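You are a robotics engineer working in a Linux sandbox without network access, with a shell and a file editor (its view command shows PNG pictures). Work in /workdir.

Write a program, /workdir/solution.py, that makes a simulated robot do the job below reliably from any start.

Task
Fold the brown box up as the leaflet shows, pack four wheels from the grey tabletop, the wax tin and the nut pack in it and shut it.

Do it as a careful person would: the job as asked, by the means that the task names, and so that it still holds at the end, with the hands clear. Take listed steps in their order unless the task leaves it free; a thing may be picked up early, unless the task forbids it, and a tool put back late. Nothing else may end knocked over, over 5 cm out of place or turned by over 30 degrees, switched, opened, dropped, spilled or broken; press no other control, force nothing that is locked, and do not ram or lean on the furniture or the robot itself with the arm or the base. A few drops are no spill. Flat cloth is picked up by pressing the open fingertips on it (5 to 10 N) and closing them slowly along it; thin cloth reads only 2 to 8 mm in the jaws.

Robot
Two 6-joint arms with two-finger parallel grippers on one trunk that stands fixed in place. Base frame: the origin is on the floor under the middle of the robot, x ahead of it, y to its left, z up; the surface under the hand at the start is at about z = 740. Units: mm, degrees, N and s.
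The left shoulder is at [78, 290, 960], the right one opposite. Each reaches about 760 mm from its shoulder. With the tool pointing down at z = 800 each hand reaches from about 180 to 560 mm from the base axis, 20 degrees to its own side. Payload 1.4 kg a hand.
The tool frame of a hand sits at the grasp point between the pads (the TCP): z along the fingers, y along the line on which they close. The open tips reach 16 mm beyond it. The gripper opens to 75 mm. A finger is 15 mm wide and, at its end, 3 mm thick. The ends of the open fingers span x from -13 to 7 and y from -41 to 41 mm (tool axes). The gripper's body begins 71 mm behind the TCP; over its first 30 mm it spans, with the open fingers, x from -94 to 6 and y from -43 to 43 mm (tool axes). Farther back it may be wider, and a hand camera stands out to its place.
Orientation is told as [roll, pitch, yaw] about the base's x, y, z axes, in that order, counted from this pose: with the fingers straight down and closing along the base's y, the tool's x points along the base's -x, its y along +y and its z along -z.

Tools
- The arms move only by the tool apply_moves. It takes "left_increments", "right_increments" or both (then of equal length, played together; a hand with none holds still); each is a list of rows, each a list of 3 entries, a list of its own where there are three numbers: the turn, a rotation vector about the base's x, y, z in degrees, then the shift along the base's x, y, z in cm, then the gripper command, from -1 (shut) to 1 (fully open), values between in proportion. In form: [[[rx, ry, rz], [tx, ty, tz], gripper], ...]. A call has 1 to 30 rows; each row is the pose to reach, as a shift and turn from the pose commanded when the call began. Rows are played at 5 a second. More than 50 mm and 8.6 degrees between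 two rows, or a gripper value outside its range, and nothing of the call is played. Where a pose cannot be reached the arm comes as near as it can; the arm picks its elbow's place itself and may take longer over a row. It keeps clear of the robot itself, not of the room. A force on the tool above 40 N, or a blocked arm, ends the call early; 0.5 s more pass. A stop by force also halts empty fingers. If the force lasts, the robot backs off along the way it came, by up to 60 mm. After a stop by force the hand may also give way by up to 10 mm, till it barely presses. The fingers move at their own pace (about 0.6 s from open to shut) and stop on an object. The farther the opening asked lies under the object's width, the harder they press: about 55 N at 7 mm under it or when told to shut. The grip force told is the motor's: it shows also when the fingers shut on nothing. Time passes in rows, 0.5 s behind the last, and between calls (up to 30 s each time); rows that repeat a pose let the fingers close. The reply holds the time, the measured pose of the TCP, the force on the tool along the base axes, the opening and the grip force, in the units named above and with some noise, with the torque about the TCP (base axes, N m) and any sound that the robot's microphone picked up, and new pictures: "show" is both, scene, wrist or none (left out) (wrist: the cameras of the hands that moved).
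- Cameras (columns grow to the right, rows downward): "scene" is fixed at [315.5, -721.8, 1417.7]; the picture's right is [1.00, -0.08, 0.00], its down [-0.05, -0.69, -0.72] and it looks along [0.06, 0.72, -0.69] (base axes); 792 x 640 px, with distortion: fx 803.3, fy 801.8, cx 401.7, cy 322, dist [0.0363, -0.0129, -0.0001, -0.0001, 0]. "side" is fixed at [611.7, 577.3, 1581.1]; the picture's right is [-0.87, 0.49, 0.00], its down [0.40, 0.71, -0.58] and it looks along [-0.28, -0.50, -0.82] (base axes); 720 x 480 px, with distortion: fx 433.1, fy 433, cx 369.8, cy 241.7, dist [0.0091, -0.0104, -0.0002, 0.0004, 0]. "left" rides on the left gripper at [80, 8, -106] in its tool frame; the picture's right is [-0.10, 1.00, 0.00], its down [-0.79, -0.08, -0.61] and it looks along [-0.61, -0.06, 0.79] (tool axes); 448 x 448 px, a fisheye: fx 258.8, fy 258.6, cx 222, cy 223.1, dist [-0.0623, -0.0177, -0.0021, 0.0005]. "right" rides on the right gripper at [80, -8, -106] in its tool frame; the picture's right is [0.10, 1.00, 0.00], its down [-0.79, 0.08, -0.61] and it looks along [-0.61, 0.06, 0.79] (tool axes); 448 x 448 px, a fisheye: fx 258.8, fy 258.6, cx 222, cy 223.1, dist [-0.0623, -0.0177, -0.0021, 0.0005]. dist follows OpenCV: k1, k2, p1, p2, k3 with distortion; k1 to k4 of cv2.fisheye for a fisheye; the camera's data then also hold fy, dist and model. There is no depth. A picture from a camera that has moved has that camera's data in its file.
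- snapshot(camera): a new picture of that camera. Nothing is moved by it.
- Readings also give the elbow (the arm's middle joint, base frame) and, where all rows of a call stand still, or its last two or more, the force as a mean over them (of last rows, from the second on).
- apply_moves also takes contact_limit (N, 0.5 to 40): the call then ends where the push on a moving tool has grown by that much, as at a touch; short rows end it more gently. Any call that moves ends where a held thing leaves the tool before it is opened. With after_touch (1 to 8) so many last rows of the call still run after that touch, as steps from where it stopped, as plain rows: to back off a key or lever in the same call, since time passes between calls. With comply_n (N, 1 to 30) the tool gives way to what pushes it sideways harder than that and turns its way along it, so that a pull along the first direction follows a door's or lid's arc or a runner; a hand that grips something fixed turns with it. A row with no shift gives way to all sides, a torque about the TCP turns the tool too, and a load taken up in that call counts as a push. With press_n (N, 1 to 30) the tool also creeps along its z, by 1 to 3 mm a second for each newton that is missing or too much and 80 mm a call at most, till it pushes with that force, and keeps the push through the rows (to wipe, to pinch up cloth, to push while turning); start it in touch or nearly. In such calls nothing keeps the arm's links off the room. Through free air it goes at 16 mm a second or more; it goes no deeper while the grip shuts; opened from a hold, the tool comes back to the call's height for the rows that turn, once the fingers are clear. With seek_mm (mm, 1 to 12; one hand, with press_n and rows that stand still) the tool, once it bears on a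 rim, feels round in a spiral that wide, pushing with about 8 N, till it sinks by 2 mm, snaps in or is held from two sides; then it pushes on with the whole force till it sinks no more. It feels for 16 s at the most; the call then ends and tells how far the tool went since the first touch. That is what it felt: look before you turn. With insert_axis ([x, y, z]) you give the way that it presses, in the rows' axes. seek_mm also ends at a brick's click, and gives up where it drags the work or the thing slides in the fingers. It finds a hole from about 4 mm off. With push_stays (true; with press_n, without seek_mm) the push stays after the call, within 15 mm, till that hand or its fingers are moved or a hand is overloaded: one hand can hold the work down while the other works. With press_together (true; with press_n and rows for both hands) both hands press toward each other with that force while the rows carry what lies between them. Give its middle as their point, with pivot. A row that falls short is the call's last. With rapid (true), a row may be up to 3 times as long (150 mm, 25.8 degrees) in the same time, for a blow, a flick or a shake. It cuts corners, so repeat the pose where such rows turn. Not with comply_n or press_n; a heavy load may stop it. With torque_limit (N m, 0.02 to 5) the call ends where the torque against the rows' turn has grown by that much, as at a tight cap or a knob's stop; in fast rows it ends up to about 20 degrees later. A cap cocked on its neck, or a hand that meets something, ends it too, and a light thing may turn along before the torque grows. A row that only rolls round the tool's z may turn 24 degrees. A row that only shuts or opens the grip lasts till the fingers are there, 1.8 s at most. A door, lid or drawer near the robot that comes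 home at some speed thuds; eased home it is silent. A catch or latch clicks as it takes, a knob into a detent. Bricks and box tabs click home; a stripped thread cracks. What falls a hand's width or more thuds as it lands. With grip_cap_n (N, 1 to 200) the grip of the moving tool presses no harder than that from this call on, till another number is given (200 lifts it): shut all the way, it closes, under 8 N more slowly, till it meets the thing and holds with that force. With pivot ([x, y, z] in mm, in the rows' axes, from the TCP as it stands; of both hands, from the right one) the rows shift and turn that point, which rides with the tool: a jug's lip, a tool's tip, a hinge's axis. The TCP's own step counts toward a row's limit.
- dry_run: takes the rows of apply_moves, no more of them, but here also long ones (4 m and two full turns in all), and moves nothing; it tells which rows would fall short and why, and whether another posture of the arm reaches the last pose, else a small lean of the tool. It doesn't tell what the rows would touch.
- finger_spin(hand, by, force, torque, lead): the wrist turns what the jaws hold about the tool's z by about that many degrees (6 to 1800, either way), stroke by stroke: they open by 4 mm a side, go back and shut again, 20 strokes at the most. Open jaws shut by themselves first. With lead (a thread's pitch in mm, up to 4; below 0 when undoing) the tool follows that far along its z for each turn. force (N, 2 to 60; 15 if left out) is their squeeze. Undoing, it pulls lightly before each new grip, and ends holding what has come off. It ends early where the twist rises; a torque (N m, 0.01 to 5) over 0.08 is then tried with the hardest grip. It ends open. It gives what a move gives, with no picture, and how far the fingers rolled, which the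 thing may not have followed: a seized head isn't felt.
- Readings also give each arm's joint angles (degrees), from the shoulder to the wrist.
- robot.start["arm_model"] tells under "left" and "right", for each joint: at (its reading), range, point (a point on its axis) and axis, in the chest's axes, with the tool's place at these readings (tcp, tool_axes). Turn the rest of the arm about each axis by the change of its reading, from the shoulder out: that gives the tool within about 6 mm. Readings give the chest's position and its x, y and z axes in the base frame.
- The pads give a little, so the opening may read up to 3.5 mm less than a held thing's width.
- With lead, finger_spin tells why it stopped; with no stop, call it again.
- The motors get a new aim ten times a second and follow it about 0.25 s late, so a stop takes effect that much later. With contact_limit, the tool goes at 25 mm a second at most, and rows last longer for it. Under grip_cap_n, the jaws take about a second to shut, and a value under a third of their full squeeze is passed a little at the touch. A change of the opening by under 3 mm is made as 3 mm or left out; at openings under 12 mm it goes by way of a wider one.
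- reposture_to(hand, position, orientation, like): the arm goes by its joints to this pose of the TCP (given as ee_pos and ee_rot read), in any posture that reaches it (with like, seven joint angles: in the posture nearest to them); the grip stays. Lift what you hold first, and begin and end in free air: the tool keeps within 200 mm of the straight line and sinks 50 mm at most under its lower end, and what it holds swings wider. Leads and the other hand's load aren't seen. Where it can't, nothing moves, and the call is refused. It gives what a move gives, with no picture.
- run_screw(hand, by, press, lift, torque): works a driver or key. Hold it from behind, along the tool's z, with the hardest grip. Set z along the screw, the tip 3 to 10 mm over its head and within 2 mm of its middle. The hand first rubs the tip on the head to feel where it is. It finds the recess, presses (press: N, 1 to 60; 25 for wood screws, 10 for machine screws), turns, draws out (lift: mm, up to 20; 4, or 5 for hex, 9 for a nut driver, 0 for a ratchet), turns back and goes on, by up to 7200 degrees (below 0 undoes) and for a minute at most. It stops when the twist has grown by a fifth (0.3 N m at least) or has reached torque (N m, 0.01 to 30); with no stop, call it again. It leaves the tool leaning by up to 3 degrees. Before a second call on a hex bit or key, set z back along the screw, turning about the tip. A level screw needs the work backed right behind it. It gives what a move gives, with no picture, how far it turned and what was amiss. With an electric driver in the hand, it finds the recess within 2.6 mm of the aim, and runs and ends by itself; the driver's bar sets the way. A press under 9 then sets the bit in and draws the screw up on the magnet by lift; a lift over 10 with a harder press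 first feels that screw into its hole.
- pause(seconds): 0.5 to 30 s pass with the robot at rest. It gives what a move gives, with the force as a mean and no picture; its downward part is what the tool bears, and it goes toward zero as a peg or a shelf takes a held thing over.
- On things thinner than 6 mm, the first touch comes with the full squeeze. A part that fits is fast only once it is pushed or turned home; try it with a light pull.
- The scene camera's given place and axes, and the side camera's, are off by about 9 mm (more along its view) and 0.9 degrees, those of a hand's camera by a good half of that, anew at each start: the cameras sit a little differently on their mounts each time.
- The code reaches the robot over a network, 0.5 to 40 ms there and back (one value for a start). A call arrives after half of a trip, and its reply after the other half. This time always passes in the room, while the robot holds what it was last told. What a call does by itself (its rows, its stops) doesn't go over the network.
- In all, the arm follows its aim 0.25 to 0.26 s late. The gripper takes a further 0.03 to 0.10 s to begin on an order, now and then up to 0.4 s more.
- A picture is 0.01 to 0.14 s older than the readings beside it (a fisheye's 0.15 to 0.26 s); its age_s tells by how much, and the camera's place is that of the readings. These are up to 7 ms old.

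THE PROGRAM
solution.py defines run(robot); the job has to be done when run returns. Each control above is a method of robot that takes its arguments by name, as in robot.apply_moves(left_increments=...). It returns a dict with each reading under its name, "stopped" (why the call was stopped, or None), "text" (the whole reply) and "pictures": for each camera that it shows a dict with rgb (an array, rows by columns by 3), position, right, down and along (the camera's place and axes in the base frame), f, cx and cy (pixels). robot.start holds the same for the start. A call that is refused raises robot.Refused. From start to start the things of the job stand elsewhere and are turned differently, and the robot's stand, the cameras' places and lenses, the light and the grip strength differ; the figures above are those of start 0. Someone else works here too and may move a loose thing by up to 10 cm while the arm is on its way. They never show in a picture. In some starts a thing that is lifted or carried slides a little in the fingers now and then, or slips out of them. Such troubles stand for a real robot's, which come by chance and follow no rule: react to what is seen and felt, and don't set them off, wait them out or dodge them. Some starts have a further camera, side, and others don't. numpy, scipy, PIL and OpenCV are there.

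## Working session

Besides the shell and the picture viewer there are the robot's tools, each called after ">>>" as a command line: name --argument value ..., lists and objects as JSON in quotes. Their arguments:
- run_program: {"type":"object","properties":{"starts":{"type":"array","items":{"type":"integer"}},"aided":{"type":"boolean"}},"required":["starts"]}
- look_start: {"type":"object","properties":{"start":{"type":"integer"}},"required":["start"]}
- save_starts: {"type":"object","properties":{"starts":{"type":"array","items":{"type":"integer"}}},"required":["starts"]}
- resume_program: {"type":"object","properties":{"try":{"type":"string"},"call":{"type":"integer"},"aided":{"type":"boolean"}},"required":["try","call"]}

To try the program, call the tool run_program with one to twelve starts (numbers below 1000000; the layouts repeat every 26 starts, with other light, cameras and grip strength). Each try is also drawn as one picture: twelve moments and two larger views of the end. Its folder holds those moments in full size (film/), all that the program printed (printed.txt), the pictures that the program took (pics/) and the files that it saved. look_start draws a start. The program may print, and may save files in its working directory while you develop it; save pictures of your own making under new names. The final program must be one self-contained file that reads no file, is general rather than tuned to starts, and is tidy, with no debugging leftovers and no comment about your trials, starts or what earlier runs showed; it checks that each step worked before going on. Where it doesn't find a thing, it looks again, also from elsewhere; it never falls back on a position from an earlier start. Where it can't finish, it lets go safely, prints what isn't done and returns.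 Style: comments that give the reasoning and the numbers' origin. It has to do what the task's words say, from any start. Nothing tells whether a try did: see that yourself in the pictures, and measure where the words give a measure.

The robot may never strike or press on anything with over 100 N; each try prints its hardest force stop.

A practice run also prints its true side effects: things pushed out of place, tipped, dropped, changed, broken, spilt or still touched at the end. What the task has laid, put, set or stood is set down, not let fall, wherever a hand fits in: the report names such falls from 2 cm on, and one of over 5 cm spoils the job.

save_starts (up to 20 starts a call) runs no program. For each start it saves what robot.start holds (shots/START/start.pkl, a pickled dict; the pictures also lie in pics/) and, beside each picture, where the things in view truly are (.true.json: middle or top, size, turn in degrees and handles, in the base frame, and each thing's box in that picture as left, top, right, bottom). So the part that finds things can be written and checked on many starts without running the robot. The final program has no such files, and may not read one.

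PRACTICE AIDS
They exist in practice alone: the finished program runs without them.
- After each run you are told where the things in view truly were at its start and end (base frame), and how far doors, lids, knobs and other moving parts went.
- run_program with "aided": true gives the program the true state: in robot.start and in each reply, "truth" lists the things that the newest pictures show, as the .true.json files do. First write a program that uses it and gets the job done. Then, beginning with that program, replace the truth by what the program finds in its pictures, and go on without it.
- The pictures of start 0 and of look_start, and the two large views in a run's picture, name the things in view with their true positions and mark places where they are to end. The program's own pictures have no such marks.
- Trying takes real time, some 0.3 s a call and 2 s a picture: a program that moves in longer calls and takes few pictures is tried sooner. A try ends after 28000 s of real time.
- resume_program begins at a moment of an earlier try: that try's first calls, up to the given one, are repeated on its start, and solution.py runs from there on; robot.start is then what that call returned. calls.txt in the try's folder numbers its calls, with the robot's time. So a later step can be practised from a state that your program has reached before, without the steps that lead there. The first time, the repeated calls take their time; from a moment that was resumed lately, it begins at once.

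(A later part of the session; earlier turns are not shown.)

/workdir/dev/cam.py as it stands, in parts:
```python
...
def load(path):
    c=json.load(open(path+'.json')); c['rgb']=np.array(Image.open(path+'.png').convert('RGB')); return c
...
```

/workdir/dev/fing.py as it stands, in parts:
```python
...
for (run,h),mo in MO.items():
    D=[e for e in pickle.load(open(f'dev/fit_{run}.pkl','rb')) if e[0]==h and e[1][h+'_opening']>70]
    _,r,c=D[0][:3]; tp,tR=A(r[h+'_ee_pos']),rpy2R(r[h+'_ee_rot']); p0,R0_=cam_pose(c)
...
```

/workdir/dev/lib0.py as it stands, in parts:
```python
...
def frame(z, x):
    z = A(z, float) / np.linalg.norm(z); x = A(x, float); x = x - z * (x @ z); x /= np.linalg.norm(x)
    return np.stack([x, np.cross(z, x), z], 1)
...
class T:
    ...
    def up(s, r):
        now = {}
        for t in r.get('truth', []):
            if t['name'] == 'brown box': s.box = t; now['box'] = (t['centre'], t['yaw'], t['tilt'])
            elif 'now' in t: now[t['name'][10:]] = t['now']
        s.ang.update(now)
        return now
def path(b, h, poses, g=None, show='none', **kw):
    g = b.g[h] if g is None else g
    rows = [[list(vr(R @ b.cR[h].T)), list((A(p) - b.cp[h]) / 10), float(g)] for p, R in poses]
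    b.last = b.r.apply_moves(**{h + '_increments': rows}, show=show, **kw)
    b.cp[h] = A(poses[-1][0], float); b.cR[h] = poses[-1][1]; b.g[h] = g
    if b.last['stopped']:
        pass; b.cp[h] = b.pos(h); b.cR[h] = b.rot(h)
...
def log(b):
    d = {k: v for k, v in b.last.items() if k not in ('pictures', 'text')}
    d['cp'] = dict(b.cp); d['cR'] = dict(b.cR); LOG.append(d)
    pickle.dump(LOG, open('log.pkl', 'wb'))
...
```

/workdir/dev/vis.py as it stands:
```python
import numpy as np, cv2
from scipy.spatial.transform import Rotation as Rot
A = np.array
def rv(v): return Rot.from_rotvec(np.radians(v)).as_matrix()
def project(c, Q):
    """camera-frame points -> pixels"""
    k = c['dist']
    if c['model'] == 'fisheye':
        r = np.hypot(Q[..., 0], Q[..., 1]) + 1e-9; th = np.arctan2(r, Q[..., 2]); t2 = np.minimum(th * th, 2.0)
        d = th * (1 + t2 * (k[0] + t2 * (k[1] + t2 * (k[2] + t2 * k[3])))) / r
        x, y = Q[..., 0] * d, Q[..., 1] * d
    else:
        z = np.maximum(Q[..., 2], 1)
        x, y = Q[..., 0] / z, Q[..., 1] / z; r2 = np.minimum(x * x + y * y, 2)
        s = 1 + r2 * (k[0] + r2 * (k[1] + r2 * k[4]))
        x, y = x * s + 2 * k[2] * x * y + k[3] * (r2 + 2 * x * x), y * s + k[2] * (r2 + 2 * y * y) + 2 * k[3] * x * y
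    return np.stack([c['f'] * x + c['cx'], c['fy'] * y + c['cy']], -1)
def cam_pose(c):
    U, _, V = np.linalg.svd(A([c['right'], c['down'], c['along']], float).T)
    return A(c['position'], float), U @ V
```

View /workdir/dev/v.png

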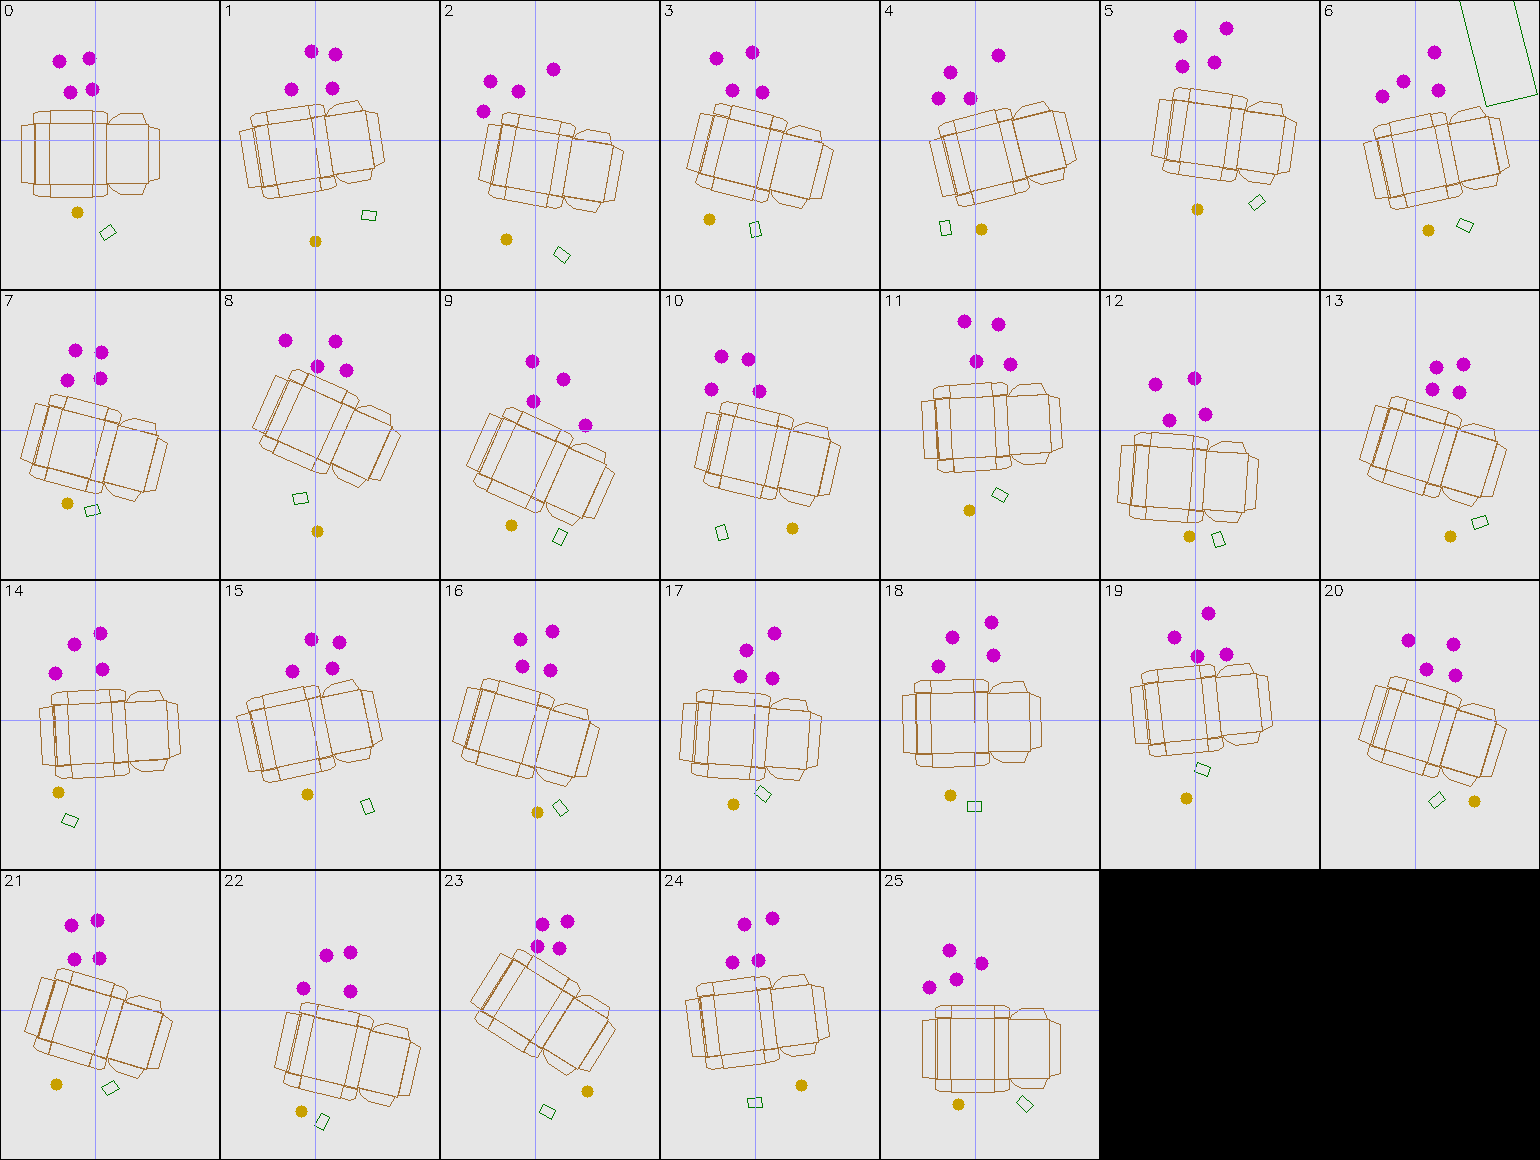

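```bash
cd /workdir
cat > dev/col.py <<'E'
import sys; sys.path.insert(0,'dev')
from model import *
import json,glob,pickle
np.set_printoptions(precision=2, suppress=True, linewidth=220)
R={}
for s in range(26):
    st=pickle.load(open(f'shots/{s}/start.pkl','rb'))
    tb=[t for f in glob.glob(f'shots/{s}/pics/*.true.json') for t in json.load(open(f))['things'] if t['name']=='brown box'][0]
    Q=rv([0,0,tb['yaw']+90]);o=A(tb['centre'],float)
    for n,c in st['pictures'].items():
        p,Rc=cam_pose(c); im=c['rgb'].astype(float)
        def col(xs,ys):
            P=A([[x,y,0] for x in xs for y in ys])@Q.T+o; u=project(c,(P-p)@Rc).round().astype(int)
            m=(u>0).all(1)&(u[:,0]<im.shape[1])&(u[:,1]<im.shape[0]); v=im[u[m,1],u[m,0]]; v=v[v.mean(1)>80]
            return np.median(v,0) if len(v)>20 else A([np.nan]*3)
        card=col(range(-60,250,10),range(-70,70,10)); tab=col(range(-60,250,10),[-260,-240,-220,-200,200,220,240,260])
        R.setdefault(n,[]).append(np.r_[card.mean(),np.log(card[0]/card[2]),np.log(card[1]/card[2]),tab.mean(),np.log(tab[0]/tab[2]),np.log(tab[1]/tab[2])])
for n,v in R.items():
    print(n,np.nanpercentile(v,[0,10,50,90,100],axis=0))
E
python3 dev/col.py; python3 dev/fing.py >/dev/null
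```

```text
scene [[103.67   0.42   0.25 102.33  -0.02  -0.01]
 [111.67   0.48   0.31 106.92   0.02   0.03]
 [122.5    0.56   0.34 124.67   0.09   0.06]
 [167.58   0.61   0.39 160.67   0.15   0.1 ]
 [206.5    0.69   0.41 195.67   0.21   0.13]]
right [[101.     0.41   0.26  95.67  -0.05   0.  ]
 [111.17   0.44   0.28  99.67  -0.01   0.01]
 [122.67   0.56   0.35 111.83   0.1    0.06]
 [142.75   0.65   0.41 137.17   0.18   0.12]
 [157.33   0.7    0.41 143.     0.2    0.16]]
left [[105.33   0.37   0.23 100.67  -0.11  -0.06]
 [113.     0.48   0.3  105.25   0.02   0.02]
 [126.5    0.55   0.35 116.42   0.1    0.06]
 [158.33   0.66   0.39 142.5    0.18   0.11]
 [162.33   0.77   0.45 155.67   0.27   0.16]]
side [[ 98.     0.42   0.26  93.17  -0.01  -0.01]
 [107.33   0.47   0.29 107.08   0.02   0.03]
 [131.17   0.57   0.35 123.17   0.09   0.07]
 [146.5    0.66   0.4  140.     0.2    0.12]
 [187.67   0.72   0.44 167.33   0.23   0.16]]
```

View /workdir/dev/v.png

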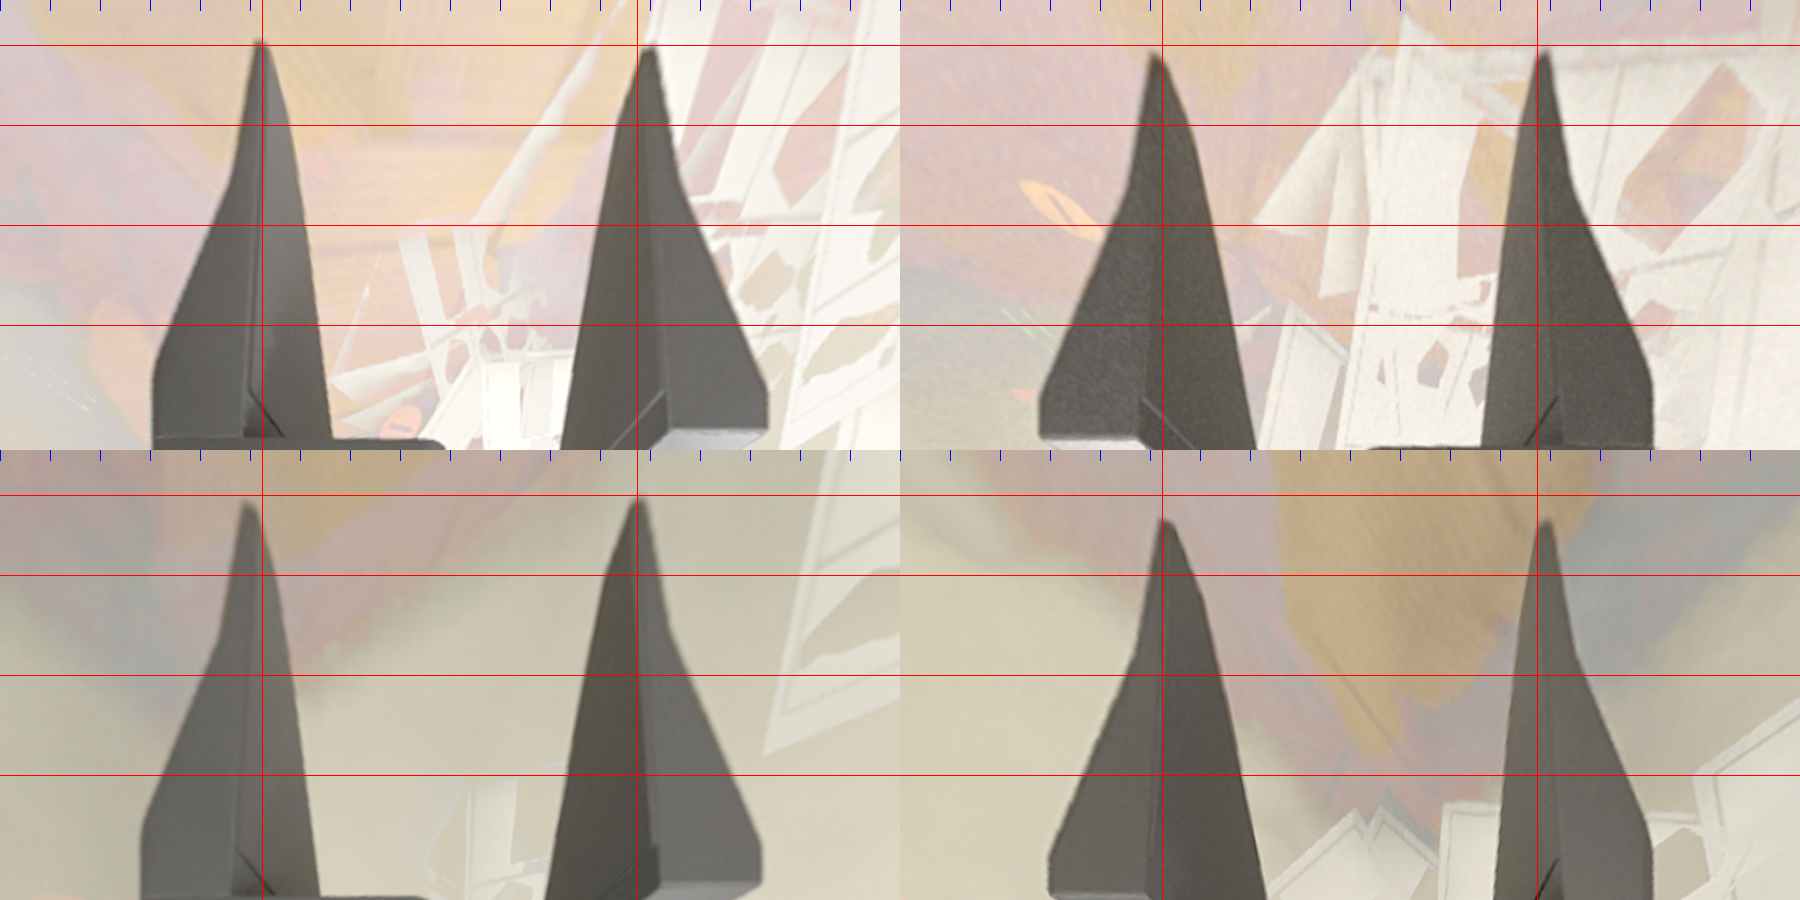

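```bash
mkdir -p /workdir/src && cd /workdir && cat > src/a_geom.py <<'E'
import cv2
import numpy as np
from scipy.ndimage import map_coordinates

A = np.array
X, Y, Z = np.eye(3)
TABLE = 740.0                               # height of the tabletop, from the robot's description
SIGN = {"left": 1, "right": -1}             # the side of the base's y on which each arm stands
OTHER = {"left": "right", "right": "left"}
DOWN = np.diag([-1.0, 1.0, -1.0])           # tool axes at roll = pitch = yaw = 0


class Unfinished(Exception):
    """A step could not be done; the text says which."""


# ---------------------------------------------------------------- geometry (mm, degrees)

def turn(vector):
    return cv2.Rodrigues(np.radians(A(vector, float)))[0]


def turn_vector(matrix):
    return np.degrees(cv2.Rodrigues(np.ascontiguousarray(matrix))[0].ravel())


def unit(vectors):
    vectors = A(vectors, float)
    return vectors / (np.linalg.norm(vectors, axis=-1, keepdims=True) + 1e-12)


def sin(angle):
    return np.sin(np.radians(angle))


def cos(angle):
    return np.cos(np.radians(angle))


def rows_dot(a, b):
    return (a * b).sum(-1)


# ---------------------------------------------------------------- the arm
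# Link sizes and ranges are those of robot.start["arm_model"], without its joint that never moves.

JOINT_RANGE = A([[-148, 173], [-88, 118], [2, 175], [-88, 88], [2, 178], [-118, 118]], float)
JOINT_STIFFNESS = A([80, 80, 80, 10, 10, 10], float)        # N m / rad, measured by leaning on the table
JOINT_LAG = A([0.17, 0.70, 0.42, 0.28, 0.35, 0.33])         # degrees by which friction stops a joint short
WRIST_TO_TCP = A([44.0, 0.0, 166.3])


def forward(hand, q):
    """TCP, tool axes, and a point and the axis of each joint."""
    s = SIGN[hand]
    points = A([[60, 0, 960], [80, 0, 960], [80, 0, 1224], [325, 0, 1284], [325, 0, 1210], [325, 0, 1210]]) + 300 * s * Y
    axes = A([-s * Z, Y, Y, Y, s * X, s * Z])
    tcp = points[5] + DOWN @ WRIST_TO_TCP
    rot, shift = np.eye(3), np.zeros(3)
    for i, angle in enumerate(q - A([0, 0, 90, 90, 90, 0])):
        points[i], axes[i] = rot @ points[i] + shift, rot @ axes[i]
        step = turn(axes[i] * angle)
        rot, shift = step @ rot, step @ (shift - points[i]) + points[i]
    return rot @ tcp + shift, rot @ DOWN, points, axes


def inverse(hand, tcp, rot):
    """Joint angles (elbow up) for a tool pose, or None beyond the arm's length."""
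    s = SIGN[hand]
    wrist = tcp - rot @ WRIST_TO_TCP - [60, 300 * s, 960]
    heading = np.arctan2(wrist[1], wrist[0])
    outward = A([np.cos(heading), np.sin(heading), 0])
    across = np.cross(Z, outward)
    along = rot[:, 2]
    pitch = np.arctan2(-along[2], along @ outward)
    link = np.cos(pitch) * outward - np.sin(pitch) * Z
    r, h = (wrist - 74 * link) @ outward - 20, (wrist - 74 * link)[2]
    upper, fore, span = 264.0, np.hypot(245, 60), np.hypot(r, h)
    if not 30 < span < upper + fore:
        return None
    rise = np.arctan2(h, r) + np.arccos((upper ** 2 + span ** 2 - fore ** 2) / (2 * upper * span))
    slope = np.arctan2(h - upper * np.sin(rise), r - upper * np.cos(rise)) - np.arctan2(60, 245)
    unrolled = np.cross(across, link)
    roll = np.arctan2(np.cross(unrolled, rot[:, 0]) @ along, unrolled @ rot[:, 0])
    sideways = np.arcsin(np.clip(along @ across, -1, 1))
    return np.degrees([-s * heading, np.pi / 2 - rise, rise - slope, pitch + slope, np.pi / 2 + s * sideways, -s * roll])


def joint_margin(hand, tcp, rot):
    q = inverse(hand, tcp, rot)
    return -99.0 if q is None else min((q - JOINT_RANGE[:, 0]).min(), (JOINT_RANGE[:, 1] - q).min())


def read_pose(reply, hand):
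    roll, pitch, yaw = reply[hand + "_ee_rot"]
    return A(reply[hand + "_ee_pos"], float), turn(yaw * Z) @ turn(pitch * Y) @ turn(roll * X) @ DOWN


def read_joints(reply, hand):
    return np.delete(A(reply[hand + "_joint angles"], float), 2)


# ---------------------------------------------------------------- the blank
# Box frame: origin under the middle of the floor panel, x toward the lid, y to the left, z up.
# The outlines were measured on pictures of the flat blank. Creases lie at half the card's thickness.

CARD = 3.0
HALF_X, HALF_Y, WALL = 81.5, 111.5, 50.0    # floor creases, and the height of a wall above its crease


class Panel:
    def __init__(self, parent, pivot, axis, outline):
        self.parent, self.pivot, self.axis = parent, A([*pivot, CARD / 2]), A(axis, float)
        corners = A(outline, float)
        if cv2.contourArea(corners.astype(np.float32), oriented=True) < 0:
            corners = corners[::-1]
        edges = unit(np.roll(corners, -1, 0) - corners)
        self.corners = corners
        self.normals = np.stack([edges[:, 1], -edges[:, 0]], 1)
        self.limits = rows_dot(self.normals, corners)


def make_panels():
    def mirrored(half):
        return half + [(x, -y) for x, y in half[::-1]]

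    panels = {
        "floor": Panel(None, (0, 0), Z, mirrored([(-81.5, 111.5), (81.5, 111.5)])),
        "front wall": Panel("floor", (-81.5, 0), Y, mirrored([(-131.5, 111.5), (-81.5, 111.5)])),
        "wall top": Panel("front wall", (-131.5, 0), Y, mirrored([(-138, 108.7), (-131.5, 109)])),
        "inner wall": Panel("wall top", (-138, 0), Y, mirrored([(-185.8, 105), (-138, 108.7)])),
        "back wall": Panel("floor", (81.5, 0), -Y, mirrored([(81.5, 111.5), (131.3, 111.5)])),
        "lid": Panel("back wall", (131.3, 0), -Y, mirrored([(131.3, 108.3), (285, 108.3)])),
        "lid flap": Panel("lid", (285, 0), -Y, mirrored([(285, 103.2), (325.3, 91)])),
    }
    for side, s in SIGN.items():
        wall = side + " side"
        for name, parent, pivot, axis, outline in (
            (wall, "floor", (0, 111.5), s * X, [(-78.5, 111.5), (-78.5, 161), (78.5, 161), (78.5, 111.5)]),
            (side + " front ear", wall, (-78.5, 0), Y, [(-78.5, 114.3), (-139, 114.3), (-139, 149), (-119, 159), (-78.5, 159)]),
            (side + " back ear", wall, (78.5, 0), -Y, [(78.5, 114.3), (134.2, 114.3), (134.2, 149), (114.2, 159), (78.5, 159)]),
            (side + " lid wing", "lid", (0, 107), s * X,
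             [(137.5, 108.3), (144, 122.5), (153, 132), (181, 148.3), (262, 148.3), (277.5, 108.3)]),
        ):
            panels[name] = Panel(parent, A(pivot) * [1, s], axis, A(outline) * [1, s])
    return panels


PANELS = make_panels()
NAMES = list(PANELS)
CREASES = NAMES[1:]                         # each panel but the floor hangs on one crease, named after it


def panel_frames(angles, rot=np.eye(3), origin=np.zeros(3)):
    """For each panel the rotation and shift that take its place in the flat blank to its folded place."""
    frames = {"floor": (rot, origin)}
    for name in CREASES:
        panel = PANELS[name]
        rot, shift = frames[panel.parent]
        fold = turn(panel.axis * angles.get(name, 0.0))
        frames[name] = (rot @ fold, rot @ (panel.pivot - fold @ panel.pivot) + shift)
    return frames


def moved_by():
    """[panel, crease]: whether folding that crease moves that panel."""
    table = np.zeros((len(NAMES), len(CREASES)), bool)
    for i, name in enumerate(NAMES):
        while name != "floor":
            table[i, CREASES.index(name)] = True
            name = PANELS[name].parent
    return table


def outline_samples(spacing=6):
    """Rows of panel number, x, y and outward normal along all outlines, clear of the corners."""
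    samples = []
    for i, panel in enumerate(PANELS.values()):
        for a, b, normal in zip(panel.corners, np.roll(panel.corners, -1, 0), panel.normals):
            length = np.linalg.norm(b - a) - 4
            count = int(round(length / spacing))
            samples += [[i, *(a + unit(b - a) * (2 + length * (k + 0.5) / count)), *normal] for k in range(count)]
    return A(samples)


MOVED_BY = moved_by()
OUTLINE = outline_samples()


def first_hit(frames, eye, points):
    """The panel that the ray from the eye through each point meets first (-1: none), and where (1: at the point)."""
    nearest, which = np.full(len(points), np.inf), np.full(len(points), -1)
    for i, (name, panel) in enumerate(PANELS.items()):
        rot, shift = frames[name]
        start, rays = (eye - shift) @ rot, (points - eye) @ rot
        for face in (0, CARD):
            reach = (face - start[2]) / np.where(np.abs(rays[:, 2]) < 1e-9, 1e-9, rays[:, 2])
            spot = start[:2] + rays[:, :2] * reach[:, None]
            hit = (reach > 0) & (reach < nearest) & (spot @ panel.normals.T <= panel.limits + 0.3).all(1)
            nearest[hit], which[hit] = reach[hit], i
    return which, nearest
E
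cat > src/b_see.py <<'E'


# ---------------------------------------------------------------- pictures

FINGERTIP = A([6.7, 1.4, 15.7])     # a finger's corner on the camera's side, in tool axes; y from its pad
CARD_WARMTH = 0.46                  # log(red / blue) of the card, more than the grey table's in every light


def project(picture, points):
    """Pixels of points given in the camera's axes."""
    k, (x, y, z) = picture["dist"], np.moveaxis(points, -1, 0)
    if picture["model"] == "fisheye":
        r = np.hypot(x, y) + 1e-9
        angle = np.arctan2(r, z)
        t = np.minimum(angle ** 2, 2.0)
        scale = angle * (1 + t * (k[0] + t * (k[1] + t * (k[2] + t * k[3])))) / r
    else:
        z = np.maximum(z, 1)
        t = np.minimum((x ** 2 + y ** 2) / z ** 2, 2.0)
        scale = (1 + t * (k[0] + t * (k[1] + t * k[4]))) / z
    return np.stack([picture["f"] * x * scale + picture["cx"], picture["fy"] * y * scale + picture["cy"]], -1)


def given_pose(picture):
    u, _, v = np.linalg.svd(A([picture["right"], picture["down"], picture["along"]], float).T)
    return A(picture["position"], float), u @ v


def sample(image, pixels):
    return map_coordinates(image, [pixels[..., 1], pixels[..., 0]], order=1, mode="nearest")


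def hand_spheres(opening):
    """The hand as balls (x, y, z, radius in tool axes): fingers, body, camera boom, wrist."""
    balls = []
    for s in (1, -1):
        for z, back, thick in ((11, -9, 3.5), (2, -13, 4), (-8, -24, 5), (-20, -36, 7.5), (-34, -54, 10), (-52, -72, 13)):
            for x in np.linspace(7 - thick, back, 2 + int(-back / thick / 1.5)):
                balls.append([x, s * (opening / 2 + thick - 2), z, thick + 1])
    balls += [[x, y, -80, 20] for x in (-12, -44, -76) for y in (-32, 0, 32)]
    balls += [[-44, 0, z, 38] for z in (-110, -140, -170)]
    balls += [[x, 0, -118, 10] for x in (5, 25, 45, 65)] + [[88, 0, -114, 20]]
    return A(balls, float)


def arm_spheres(hand, q, opening):
    """The hand, the wrist motors and the two long links as balls in the base frame."""
    tcp, rot, points, axes = forward(hand, q)
    balls = hand_spheres(opening)
    balls[:, :3] = balls[:, :3] @ rot.T + tcp
    links = [[*(points[5] + axes[4] * SIGN[hand] * reach), 38] for reach in (30, 60)]
    for a, b, radius in ((1, 2, 50), (2, 3, 50), (3, 5, 45)):
        links += [[*p, radius] for p in np.linspace(points[a], points[b], 3 if a == 3 else 8)]
    return np.vstack([balls, links])


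def behind_balls(eye, points, balls, margin):
    """Which points the balls hide from the eye."""
    rays, offsets = unit(points - eye), balls[:, :3] - eye
    along = rays @ offsets.T
    near = rows_dot(offsets, offsets) - along ** 2 < (balls[:, 3] + margin) ** 2
    return (near & (along > 0) & (along < np.linalg.norm(points - eye, axis=1)[:, None])).any(1)


class View:
    """One picture, with the readings taken beside it and its colours balanced on the grey table."""

    def __init__(self, name, reply):
        self.name, self.picture = name, reply["pictures"][name]
        self.joints = {hand: read_joints(reply, hand) for hand in SIGN}
        self.opening = {hand: reply[hand + "_opening"] for hand in SIGN}
        self.eye, self.axes = given_pose(self.picture)
        self.rgb = cv2.GaussianBlur(self.picture["rgb"].astype(np.float32), (0, 0), 0.7)
        if name in SIGN:
            tcp, rot = read_pose(reply, name)
            exact = inverse(name, tcp, rot)         # finer than the joint readings' tenth of a degree
            if exact is not None and np.abs(exact - self.joints[name]).max() < 1:
                self.joints[name] = exact
            self.mount = (self.eye - tcp) @ rot, rot.T @ self.axes

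    def pixels(self, points):
        return project(self.picture, (points - self.eye) @ self.axes)

    def inside(self, points):
        """Which points fall well inside the picture (a fisheye's image circle ends at about 235 px)."""
        pixels, (height, width) = self.pixels(points), self.rgb.shape[:2]
        ok = (pixels > 4).all(-1) & (pixels < [width - 5, height - 5]).all(-1) & ((points - self.eye) @ self.axes[:, 2] > 5)
        if self.name in SIGN:
            ok &= np.linalg.norm(pixels - [self.picture["cx"], self.picture["cy"]], axis=-1) < 228
        return ok

    def colours(self, points):
        pixels = self.pixels(points)
        return np.stack([sample(self.rgb[..., i], pixels) for i in range(3)], -1)

    def table_colour(self):
        """The commonest nearly grey colour in front of the robot, or None if the table hardly shows."""
        grid = np.stack(np.meshgrid(np.arange(200, 640, 8), np.arange(-440, 300, 8), [TABLE]), -1).reshape(-1, 3)
        colours = self.colours(grid[self.inside(grid)]) + 1
        warmth, green = np.log(colours[:, 0] / colours[:, 2]), np.log(colours[:, 1] / colours[:, 2])
        grey = (warmth > -0.25) & (warmth < 0.33) & (np.abs(green - warmth / 2) < 0.12) & (colours.mean(1) > 75)
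        return np.median(colours[grey], 0) if grey.sum() > 150 else None

    def balance(self, table):
        self.rgb = self.rgb / table.astype(np.float32)      # the lit table is now (1, 1, 1)
        self.light = self.rgb.mean(2)
        self.warmth = np.log((self.rgb[..., 0] + 0.03) / (self.rgb[..., 2] + 0.03))
        self.brown = self.rgb[..., 0] - self.rgb[..., 2]


# ---------------------------------------------------------------- what is believed about the box and the robot

def state_layout():
    """Where each unknown sits in the state, and its standard deviation at the start."""
    spreads = {"box": [200, 200, 1.0, 0.1, 0.1, 40], "creases": [0.2] * len(CREASES),
               "scene": [6, 6, 9, 0.7, 0.7, 0.7], "side": [6, 6, 9, 0.7, 0.7, 0.7]}
    for hand in SIGN:
        spreads[hand + " offset"] = [0.8, 1.0, 1.0, 2.5, 2.5, 3.5]          # constant errors of the joint readings
        spreads[hand + " flex"] = [0.12, 0.18, 0.18, 0.3, 0.3, 0.3]         # their share that changes with posture
        spreads[hand] = [3.5, 3.5, 3.5, 0.5, 0.5, 0.5]                      # the camera on its mount
    ends = np.cumsum([len(spread) for spread in spreads.values()])
    slices = {name: slice(end - len(spread), end) for (name, spread), end in zip(spreads.items(), ends)}
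    return slices, np.concatenate(list(spreads.values()))


AT, FIRST_SPREAD = state_layout()


class Belief:
    """A Kalman filter over the box's pose, its crease angles, and the errors of arms and cameras.

    The hands are up to 6 degrees from where they are read, which is far too much for 3 mm card.
    Fitting the blank's outline in the hands' pictures measures those errors along with the box.
    """

    def __init__(self):
        self.x = np.zeros(len(FIRST_SPREAD))
        self.cov = np.diag(FIRST_SPREAD ** 2)
        self.table_colours, self.last_joints = {}, {}

    # ----- reading the state

    def box(self):
        x, y, z, roll, pitch, yaw = self.x[AT["box"]]
        return turn([roll, pitch, 0]) @ turn(yaw * Z), A([x, y, TABLE + z])

    def angles(self):
        return dict(zip(CREASES, self.x[AT["creases"]]))

    def frames(self):
        return panel_frames(self.angles(), *self.box())

    def joint_error(self, hand):
        return self.x[AT[hand + " offset"]] + self.x[AT[hand + " flex"]]

    def place_camera(self, view):
        """Set the view's eye and axes to where its camera is believed to be."""
        error = self.x[AT[view.name]]
        if view.name in SIGN:
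            tcp, rot, _, _ = forward(view.name, view.joints[view.name] + self.joint_error(view.name))
            eye, axes = tcp + rot @ view.mount[0], rot @ view.mount[1]
        else:
            eye, axes = given_pose(view.picture)
        view.eye, view.axes = eye + axes @ error[:3], axes @ turn(error[3:])

    def view(self, name, reply):
        view = View(name, reply)
        self.place_camera(view)
        table = view.table_colour()
        if table is not None:
            self.table_colours[name] = table
        view.balance(self.table_colours.get(name, np.full(3, 120.0)))
        return view

    def hidden(self, view, points):
        """Which points the arms hide."""
        hidden = np.zeros(len(points), bool)
        for hand in SIGN:
            balls = arm_spheres(hand, view.joints[hand] + self.joint_error(hand), view.opening[hand])
            if hand == view.name:
                hidden |= behind_balls(view.eye, points, balls[np.linalg.norm(balls[:, :3] - view.eye, axis=1) > 75], 3)
            else:
                hidden |= behind_balls(view.eye, points, balls, 10)
        return hidden

    # ----- changing the state

    def assume(self, index, value, spread):
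        """Forget what was known about one unknown."""
        self.x[index] = value
        self.cov[index, :] = self.cov[:, index] = 0
        self.cov[index, index] = spread ** 2

    def assume_crease(self, name, angle, spread):
        self.assume(AT["creases"].start + CREASES.index(name), angle, spread)

    def box_may_have_moved(self, distance, angle):
        for index, spread in ((0, distance), (1, distance), (5, angle)):
            self.cov[index, index] += spread ** 2

    def arm_has_moved(self, hand, joints):
        """The flex is forgotten over about 40 degrees of joint travel."""
        kept = np.exp(-np.linalg.norm(joints - self.last_joints.get(hand, joints)) / 40) * 0.97
        self.last_joints[hand] = joints
        part = AT[hand + " flex"]
        self.x[part] *= kept
        self.cov[part, :] *= kept
        self.cov[:, part] *= kept
        self.cov[part, part] += np.diag(FIRST_SPREAD[part] ** 2 * (1 - kept ** 2))

    def correct(self, slopes, misses, spread):
        """The plain Kalman step for measurements that miss their prediction by so much."""
        gain = self.cov @ slopes.T @ np.linalg.inv(slopes @ self.cov @ slopes.T + spread ** 2 * np.eye(len(misses)))
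        self.x += gain @ misses
        self.cov -= gain @ slopes @ self.cov

    # ----- measuring

    def camera_slopes(self, view, points, directions, with_arm=True):
        """How far each point's pixel moves along its direction with each error of the camera and its arm.

        Also returns how far it moves with the point itself."""
        pixels = view.pixels(points)
        pull = np.stack([rows_dot(view.pixels(points + 0.1 * axis) - pixels, directions) / 0.1 for axis in np.eye(3)], 1)
        slopes = np.zeros((len(points), len(self.x)))
        slopes[:, AT[view.name]] = -np.c_[pull @ view.axes, np.radians(np.cross(points - view.eye, pull) @ view.axes)]
        if view.name in SIGN and with_arm:
            _, _, pivots, axes = forward(view.name, view.joints[view.name] + self.joint_error(view.name))
            swing = -np.radians(rows_dot(np.cross(points[:, None] - pivots, pull[:, None]), axes))
            slopes[:, AT[view.name + " offset"]] = slopes[:, AT[view.name + " flex"]] = swing
        return slopes, pull

    def measure_fingertips(self, view):
        """Find the two dark fingertips against a bright ground: they fix the camera on its mount."""
        hand, step = view.name, 0.25
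        tcp, rot, _, _ = forward(hand, view.joints[hand] + self.joint_error(hand))
        across, along = np.meshgrid(np.arange(-12, 12, step), np.arange(14, -18, -step))
        tips, found = [], []
        for s in (1, -1):
            tip = (FINGERTIP + Y * view.opening[hand] / 2) * [1, s, 1]
            patch = (tip + across[..., None] * Y + along[..., None] * Z) @ rot.T + tcp
            light = sample(view.light, view.pixels(patch))
            ground, finger = np.median(light[:40]), np.percentile(light[-20:], 15)
            _, labels, boxes, _ = cv2.connectedComponentsWithStats((light < (ground + finger) / 2).astype(np.uint8))
            dark = labels == 1 + np.argmax(np.bincount(labels[-1], minlength=len(boxes) + 1)[1:])
            widths = dark.sum(1) * step
            top = np.argmax(widths >= 1.5)
            # A fingertip is about 5 mm wide 4 mm behind its end; anything else has dark ground behind it.
            if ground < 1.8 * finger or not 4 < top < len(widths) - 20 or not 2.5 < widths[top + 16] < 8:
                return False
            tips.append(rot @ tip + tcp)
            found.append(view.pixels(patch[top:top + 6][dark[top:top + 6]].mean(0) + 0.7 * rot[:, 2]))
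        points = np.repeat(tips, 2, 0)
        slopes, _ = self.camera_slopes(view, points, np.tile(np.eye(2), (2, 1)), with_arm=False)
        self.correct(slopes, (A(found) - view.pixels(A(tips))).ravel(), 0.7)
        self.place_camera(view)
        return True

    def outline(self, view, frames):
        """Samples of the box's outline against the table: panel numbers, points, normals in the picture."""
        panel = OUTLINE[:, 0].astype(int)
        rots, shifts = (A([frames[name][i] for name in NAMES])[panel] for i in (0, 1))
        upper = rows_dot(view.eye - shifts, rots[:, :, 2]) > CARD / 2       # the cut edge is dark: take the face's rim
        points = rows_dot(rots, np.c_[OUTLINE[:, 1:3], upper * CARD][:, None]) + shifts
        normals = rows_dot(rots[:, :, :2], OUTLINE[:, None, 3:5])
        tangents = np.cross(rots[:, :, 2], normals)
        outward = unit(np.cross(tangents, points - view.eye))
        facing = rows_dot(outward, normals)
        outward *= np.sign(facing)[:, None]
        keep = (np.abs(facing) > 0.15) & view.inside(points)
        keep &= first_hit(frames, view.eye, points - 1.5 * outward)[0] == panel
        keep &= first_hit(frames, view.eye, points + 4.5 * outward)[0] < 0
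        keep[keep] = ~self.hidden(view, points[keep])
        panel, points, tangents, outward = panel[keep], points[keep], tangents[keep], outward[keep]
        pixels = view.pixels(points)
        along, away = unit(view.pixels(points + tangents) - pixels), view.pixels(points + outward) - pixels
        return panel, points, unit(away - along * rows_dot(away, along)[:, None])

    def box_slopes(self, view, frames, panel, points, directions):
        slopes, pull = self.camera_slopes(view, points, directions)
        slopes[:, AT["box"]] = np.c_[pull, np.radians(np.cross(points - frames["floor"][1], pull))]
        pivots = A([frames[name][0] @ PANELS[name].pivot + frames[name][1] for name in CREASES])
        axes = A([frames[name][0] @ PANELS[name].axis for name in CREASES])
        swing = np.radians(rows_dot(np.cross(points[:, None] - pivots, pull[:, None]), axes))
        slopes[:, AT["creases"]] = swing * MOVED_BY[panel]
        return slopes

    @staticmethod
    def find_edges(view, pixels, normals, reach):
        """Along each normal, the place within reach where brown card gives way to grey table."""
        steps = np.arange(-reach.max() - 4, reach.max() + 4.1, 0.5)
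        track = pixels[:, None] + normals[:, None] * steps[:, None]
        brown, warmth, light = (sample(image, track) for image in (view.brown, view.warmth, view.light))
        drop = brown[:, 6:-10] - brown[:, 10:-6]
        beyond_is_table = (warmth[:, 16:] < CARD_WARMTH / 2) & (light[:, 16:] > 0.45)
        plausible = beyond_is_table & (warmth[:, 2:-14] > CARD_WARMTH / 2) & (np.abs(steps[8:-8]) <= reach[:, None])
        best = np.argmax(drop * plausible * (1 - 0.4 * np.abs(steps[8:-8]) / reach[:, None]), 1).clip(1, drop.shape[1] - 2)
        each = np.arange(len(pixels))
        before, peak, after = (drop[each, best + k] for k in (-1, 0, 1))
        between = np.clip((after - before) / (2 * np.maximum(2 * peak - before - after, 1e-6)), -1, 1)
        return steps[8:-8][best] + 0.5 * between, plausible[each, best] & (peak > 0.05)

    def fit(self, views):
        """Fit the outline to these views, coarse to fine. Returns the share of it that was found in each."""
        prior, prior_weight, cov = self.x.copy(), np.linalg.inv(self.cov), self.cov
        for blur in (12, 8, 5, 3, 2, 1.2, 1, 1):
            frames, weight, pull, shares = self.frames(), prior_weight.copy(), prior_weight @ (prior - self.x), []
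            for view in views:
                self.place_camera(view)
                panel, points, normals = self.outline(view, frames)
                if len(points) < 8:
                    shares.append(0.0)
                    continue
                slopes = self.box_slopes(view, frames, panel, points, normals)
                spread = np.sqrt(rows_dot(slopes @ cov, slopes))
                misses, found = self.find_edges(view, view.pixels(points), normals, np.clip(3 * spread + blur, 2.5, 36))
                # Neighbouring samples err alike, so each counts as if it were good to 1.5 px only.
                trust = found / (1.5 * blur) ** 2 / (1 + misses ** 2 / (blur ** 2 + spread ** 2))
                weight += slopes.T @ (slopes * trust[:, None])
                pull += slopes.T @ (misses * trust)
                shares.append(np.mean(found & (np.abs(misses) < 1.5)))
            cov = np.linalg.inv(weight)
            self.x = self.x + cov @ pull
        self.cov = (cov + cov.T) / 2
        for view in views:
            self.place_camera(view)
        return shares


MAP_STEP = 4.0      # mm a pixel in the map of the table on which the blank is first sought


def find_blank(belief, views):
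    """Slide and turn the flat blank's shape over a map of brown and grey. Returns x, y, yaw and the match (0 to 1)."""
    grid = np.stack(np.meshgrid(np.arange(-160, 1000, MAP_STEP), np.arange(-720, 640, MAP_STEP), [TABLE], indexing="ij"), -1)[:, :, 0]
    points, votes, seen = grid.reshape(-1, 3), 0.0, 0.0
    for view in views:
        visible = view.inside(points) & (points[:, 0] > 150) & (points[:, 0] < 820)
        visible[visible] = ~belief.hidden(view, points[visible])
        pixels = view.pixels(points)
        visible &= sample(view.light, pixels) > 0.5
        trust = 0.3 if view.name in SIGN else 1.0       # a hand's camera may be 30 mm off until it is measured
        votes = votes + trust * visible * np.clip(sample(view.warmth, pixels) / CARD_WARMTH * 4 - 2, -1, 1)
        seen = seen + trust * visible
    brown = (votes / np.maximum(seen, 0.3)).reshape(grid.shape[:2]).astype(np.float32)
    best, half = (-np.inf,), 96
    for yaw in np.arange(-60, 61, 2.0):
        shape = np.zeros((2 * half + 1, 2 * half + 1), np.uint8)
        for panel in PANELS.values():
            corners = panel.corners @ turn(yaw * Z)[:2, :2].T / MAP_STEP + half
            cv2.fillConvexPoly(shape, np.round(corners[:, ::-1]).astype(np.int32), 1)
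        band = np.ones((17, 17), np.uint8)
        rim = 2.0 * shape - cv2.dilate(shape, band) - 0.7 * cv2.erode(shape, band)
        match = cv2.matchTemplate(brown, rim.astype(np.float32), cv2.TM_CCORR) / np.abs(rim).sum()
        i, j = np.unravel_index(match.argmax(), match.shape)
        best = max(best, (match[i, j], *grid[i + half, j + half, :2], yaw))
    return (*best[1:], best[0])
E
cat > dev/t1.py <<'E'
import pickle,json,glob,time
exec(open('src/a_geom.py').read()+open('src/b_see.py').read())
np.set_printoptions(precision=1, suppress=True, linewidth=220)
for s in range(26):
    st=pickle.load(open(f'shots/{s}/start.pkl','rb'))
    tb=[t for f in glob.glob(f'shots/{s}/pics/*.true.json') for t in json.load(open(f))['things'] if t['name']=='brown box'][0]
    tr=A([*tb['centre'][:2],tb['yaw']+90]); t0=time.time()
    b=Belief(); V=[b.view(n,st) for n in ('scene','left','right')]
    tips=[b.measure_fingertips(v) for v in V[1:]]
    f=find_blank(b,V); t1=time.time()
    b.assume(0,f[0],15);b.assume(1,f[1],15);b.assume(5,f[2],3)
    sh=b.fit(V[:1]); e1=b.x[[0,1,5]]-tr; sh+=b.fit(V[1:2])+b.fit(V[2:])
    print(s,A(f[:3])-tr,'%.2f'%f[3],e1,b.x[[0,1,5]]-tr,A(sh)*10,tips,b.x[AT['left']][:3],b.x[AT['right']][:3],'%.1f %.1f'%(t1-t0,time.time()-t1))
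E
python3 dev/t1.py
```

```text
0 [ -4. -20.   0.] 0.69 [ -2.3 -11.9  -0.2] [-2.5 -3.9 -0.1] [ 9.3  8.7 10. ] [True, True] [ 2.6 -0.1 -6.1] [ 0.4 -4.  -3. ] 0.4 0.2
1 [-6.  2.  1.] 0.78 [-6.6 -0.8  0.1] [-0.6  1.7 -0.2] [8.9 9.7 8.2] [False, True] [-2.2 -1.3 -0.9] [ 6.1 -2.8 -3.9] 0.3 0.2
2 [  1. -15.   0.] 0.85 [ 3.2 -3.1 -0.3] [ 8.2  1.  -0.1] [ 9.8  9.7 10. ] [True, True] [ 4.7  2.4 -1.9] [ 3.5 -4.4  6.2] 0.3 0.2
3 [ 16. -16.   2.] 0.82 [ 6.6 -3.9  0.4] [ 5.5 -0.5  0.8] [10.   9.4  9.5] [True, False] [-1.8  5.  -1.2] [ 1.5 -2.7 -3. ] 0.3 0.2
4 [-16. -16.  -2.] 0.75 [-10.6 -11.   -0.2] [-5.7 -1.  -0.3] [9.9 9.9 9.4] [True, True] [ 3.8 -2.   5.8] [ 5.1 -0.3 -1.5] 0.4 0.2
5 [  9. -15.   2.] 0.73 [1.1 5.3 0.4] [2.  0.8 0.7] [9.8 9.8 9.3] [True, True] [-2.2 -3.8  7.5] [ 5.5 -2.3  0. ] 0.3 0.2
6 [ 6. 25.  0.] 0.79 [11.   9.8 -0.7] [ 6.2  4.5 -0.6] [10.   9.9  9.5] [False, True] [-0.4  0.9 -1.5] [-2.1 -3.   0.8] 0.3 0.1
7 [17. -3. -1.] 0.76 [10.1 -9.1 -0.1] [ 2.1  0.7 -0.6] [8.4 9.6 9.9] [False, True] [-1.4  1.5 -1.8] [-0.9  3.2 12.3] 0.3 0.2
8 [-1.  3.  2.] 0.61 [-7.9  1.1 -0.3] [-8.7  6.2  0.2] [9.5 8.5 8.5] [False, True] [ 0.5  4.7 -0.4] [-2.8 -3.9 -5.6] 0.4 0.2
9 [17.  4.  2.] 0.62 [ 6.3 -1.2 -0.2] [-6.9  0.9 -0.8] [9.8 8.3 7.8] [True, True] [ 3.3  0.5 -4.4] [ 3.   2.5 -2.1] 0.3 0.1
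10 [ 21. -14.  -1.] 0.89 [21.3 -8.5 -0.7] [-0.1 -1.1  0.3] [9.8 9.7 9.8] [True, True] [3.2 2.8 5. ] [ 2.2 -1.1  4.3] 0.3 0.2
11 [-40.   7.  -1.] 0.72 [-23.   15.8   1. ] [-9.6  5.6  0.3] [8.7 9.7 8.3] [True, True] [-4.3 -3.1  4.7] [ 3.2 -2.1 -2.2] 0.3 0.2
12 [ -1. -15.   0.] 0.73 [ 0.3 -8.7 -0. ] [-2.3  0.4 -0.4] [ 9.9  9.2 10. ] [True, True] [ 0.3  0.2 -5.1] [1.8 0.2 5.4] 0.3 0.2
13 [-9. 24.  1.] 0.60 [-9.6 21.6  0.3] [ 9.4  9.7 -0.2] [7.9 8.4 7.6] [True, True] [ 0.6 -3.7  5.4] [-1.1 -6.3  7.5] 0.4 0.2
14 [-5. -9.  1.] 0.53 [-9.7 -3.7 -0.3] [ 6.8 -3.5 -0.2] [8.6 9.9 9.9] [True, True] [-3.1  3.6 -6.4] [-2.4 -0.6 -6.7] 0.4 0.2
15 [10. -5.  4.] 0.69 [10.8  4.9  0.4] [2.1 1.2 0.2] [9.4 9.3 9.7] [True, True] [-2.1  1.4  0.1] [ 0.5  0.9 -0.4] 0.3 0.2
16 [-25.  11.   0.] 0.64 [-21.8   4.2  -0.1] [-10.2   2.3  -0.4] [ 9.8 10.   9.9] [True, True] [-1.  -2.3  3.2] [ 2.4 -0.5  7. ] 0.3 0.1
17 [ 11. -16.   2.] 0.70 [ 8.2 -3.9  0.8] [ 2.8 -4.5  0.4] [9.4 9.8 9.8] [True, True] [-2.1  0.2 20.3] [-1.  -4.2 -2.4] 0.3 0.1
18 [ 30. -24.   1.] 0.65 [ 29.5 -15.1   2.4] [ 2.6 -6.7  0.7] [8.3 9.8 9.4] [True, True] [ 1.  -0.7 -0.4] [ 3.1 -3.4 -0.7] 0.3 0.2
19 [-31. -11.   2.] 0.60 [-18.8   7.9   1.3] [-8.6  7.3  0.9] [9.1 8.6 7.5] [False, True] [-2.3 -2.1 -0.7] [3.4 1.8 5.7] 0.3 0.2
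20 [ 21. -13.   1.] 0.62 [12.6 -2.8 -0.1] [-3.5 -0.6  0.3] [7.9 7.9 6.6] [False, True] [ 0.9  0.1 -0.4] [ 2.   1.3 -3.7] 0.3 0.2
21 [-5.  2. -1.] 0.78 [  6.7 -10.6  -0.8] [ 6.5 -2.5 -0.9] [8.3 9.7 9.7] [True, True] [-3.8 -1.2 -1.3] [1.6 1.9 2.9] 0.4 0.1
22 [ 3.  5. -1.] 0.87 [-0.7 -9.1  0. ] [-7.6 -2.3  0.2] [9.9 9.1 9.5] [False, True] [-0.  -0.1 -0.1] [0.1 1.4 2.2] 0.4 0.1
23 [ 6. 10.  0.] 0.69 [ 4.2 11.  -0.9] [-5.7  3.4 -0.4] [8.6 9.  9.1] [True, True] [-0.6  1.3  6.3] [  3.2  -0.  -11.9] 0.3 0.2
24 [ 0. -1. -1.] 0.79 [ 4.1 -7.  -1. ] [-0.7 -0.5 -0.6] [8.6 8.5 8.9] [False, True] [-1.3  1.3  0.9] [4.8 1.4 2.2] 0.3 0.2
25 [  8. -12.   0.] 0.89 [ 7.5 -9.9  0.8] [ 1.4 -1.   0.6] [9.8 9.9 9.8] [False, True] [-1.2 -0.1  0.5] [ 0.6 -1.2 -4.9] 0.4 0.2
```

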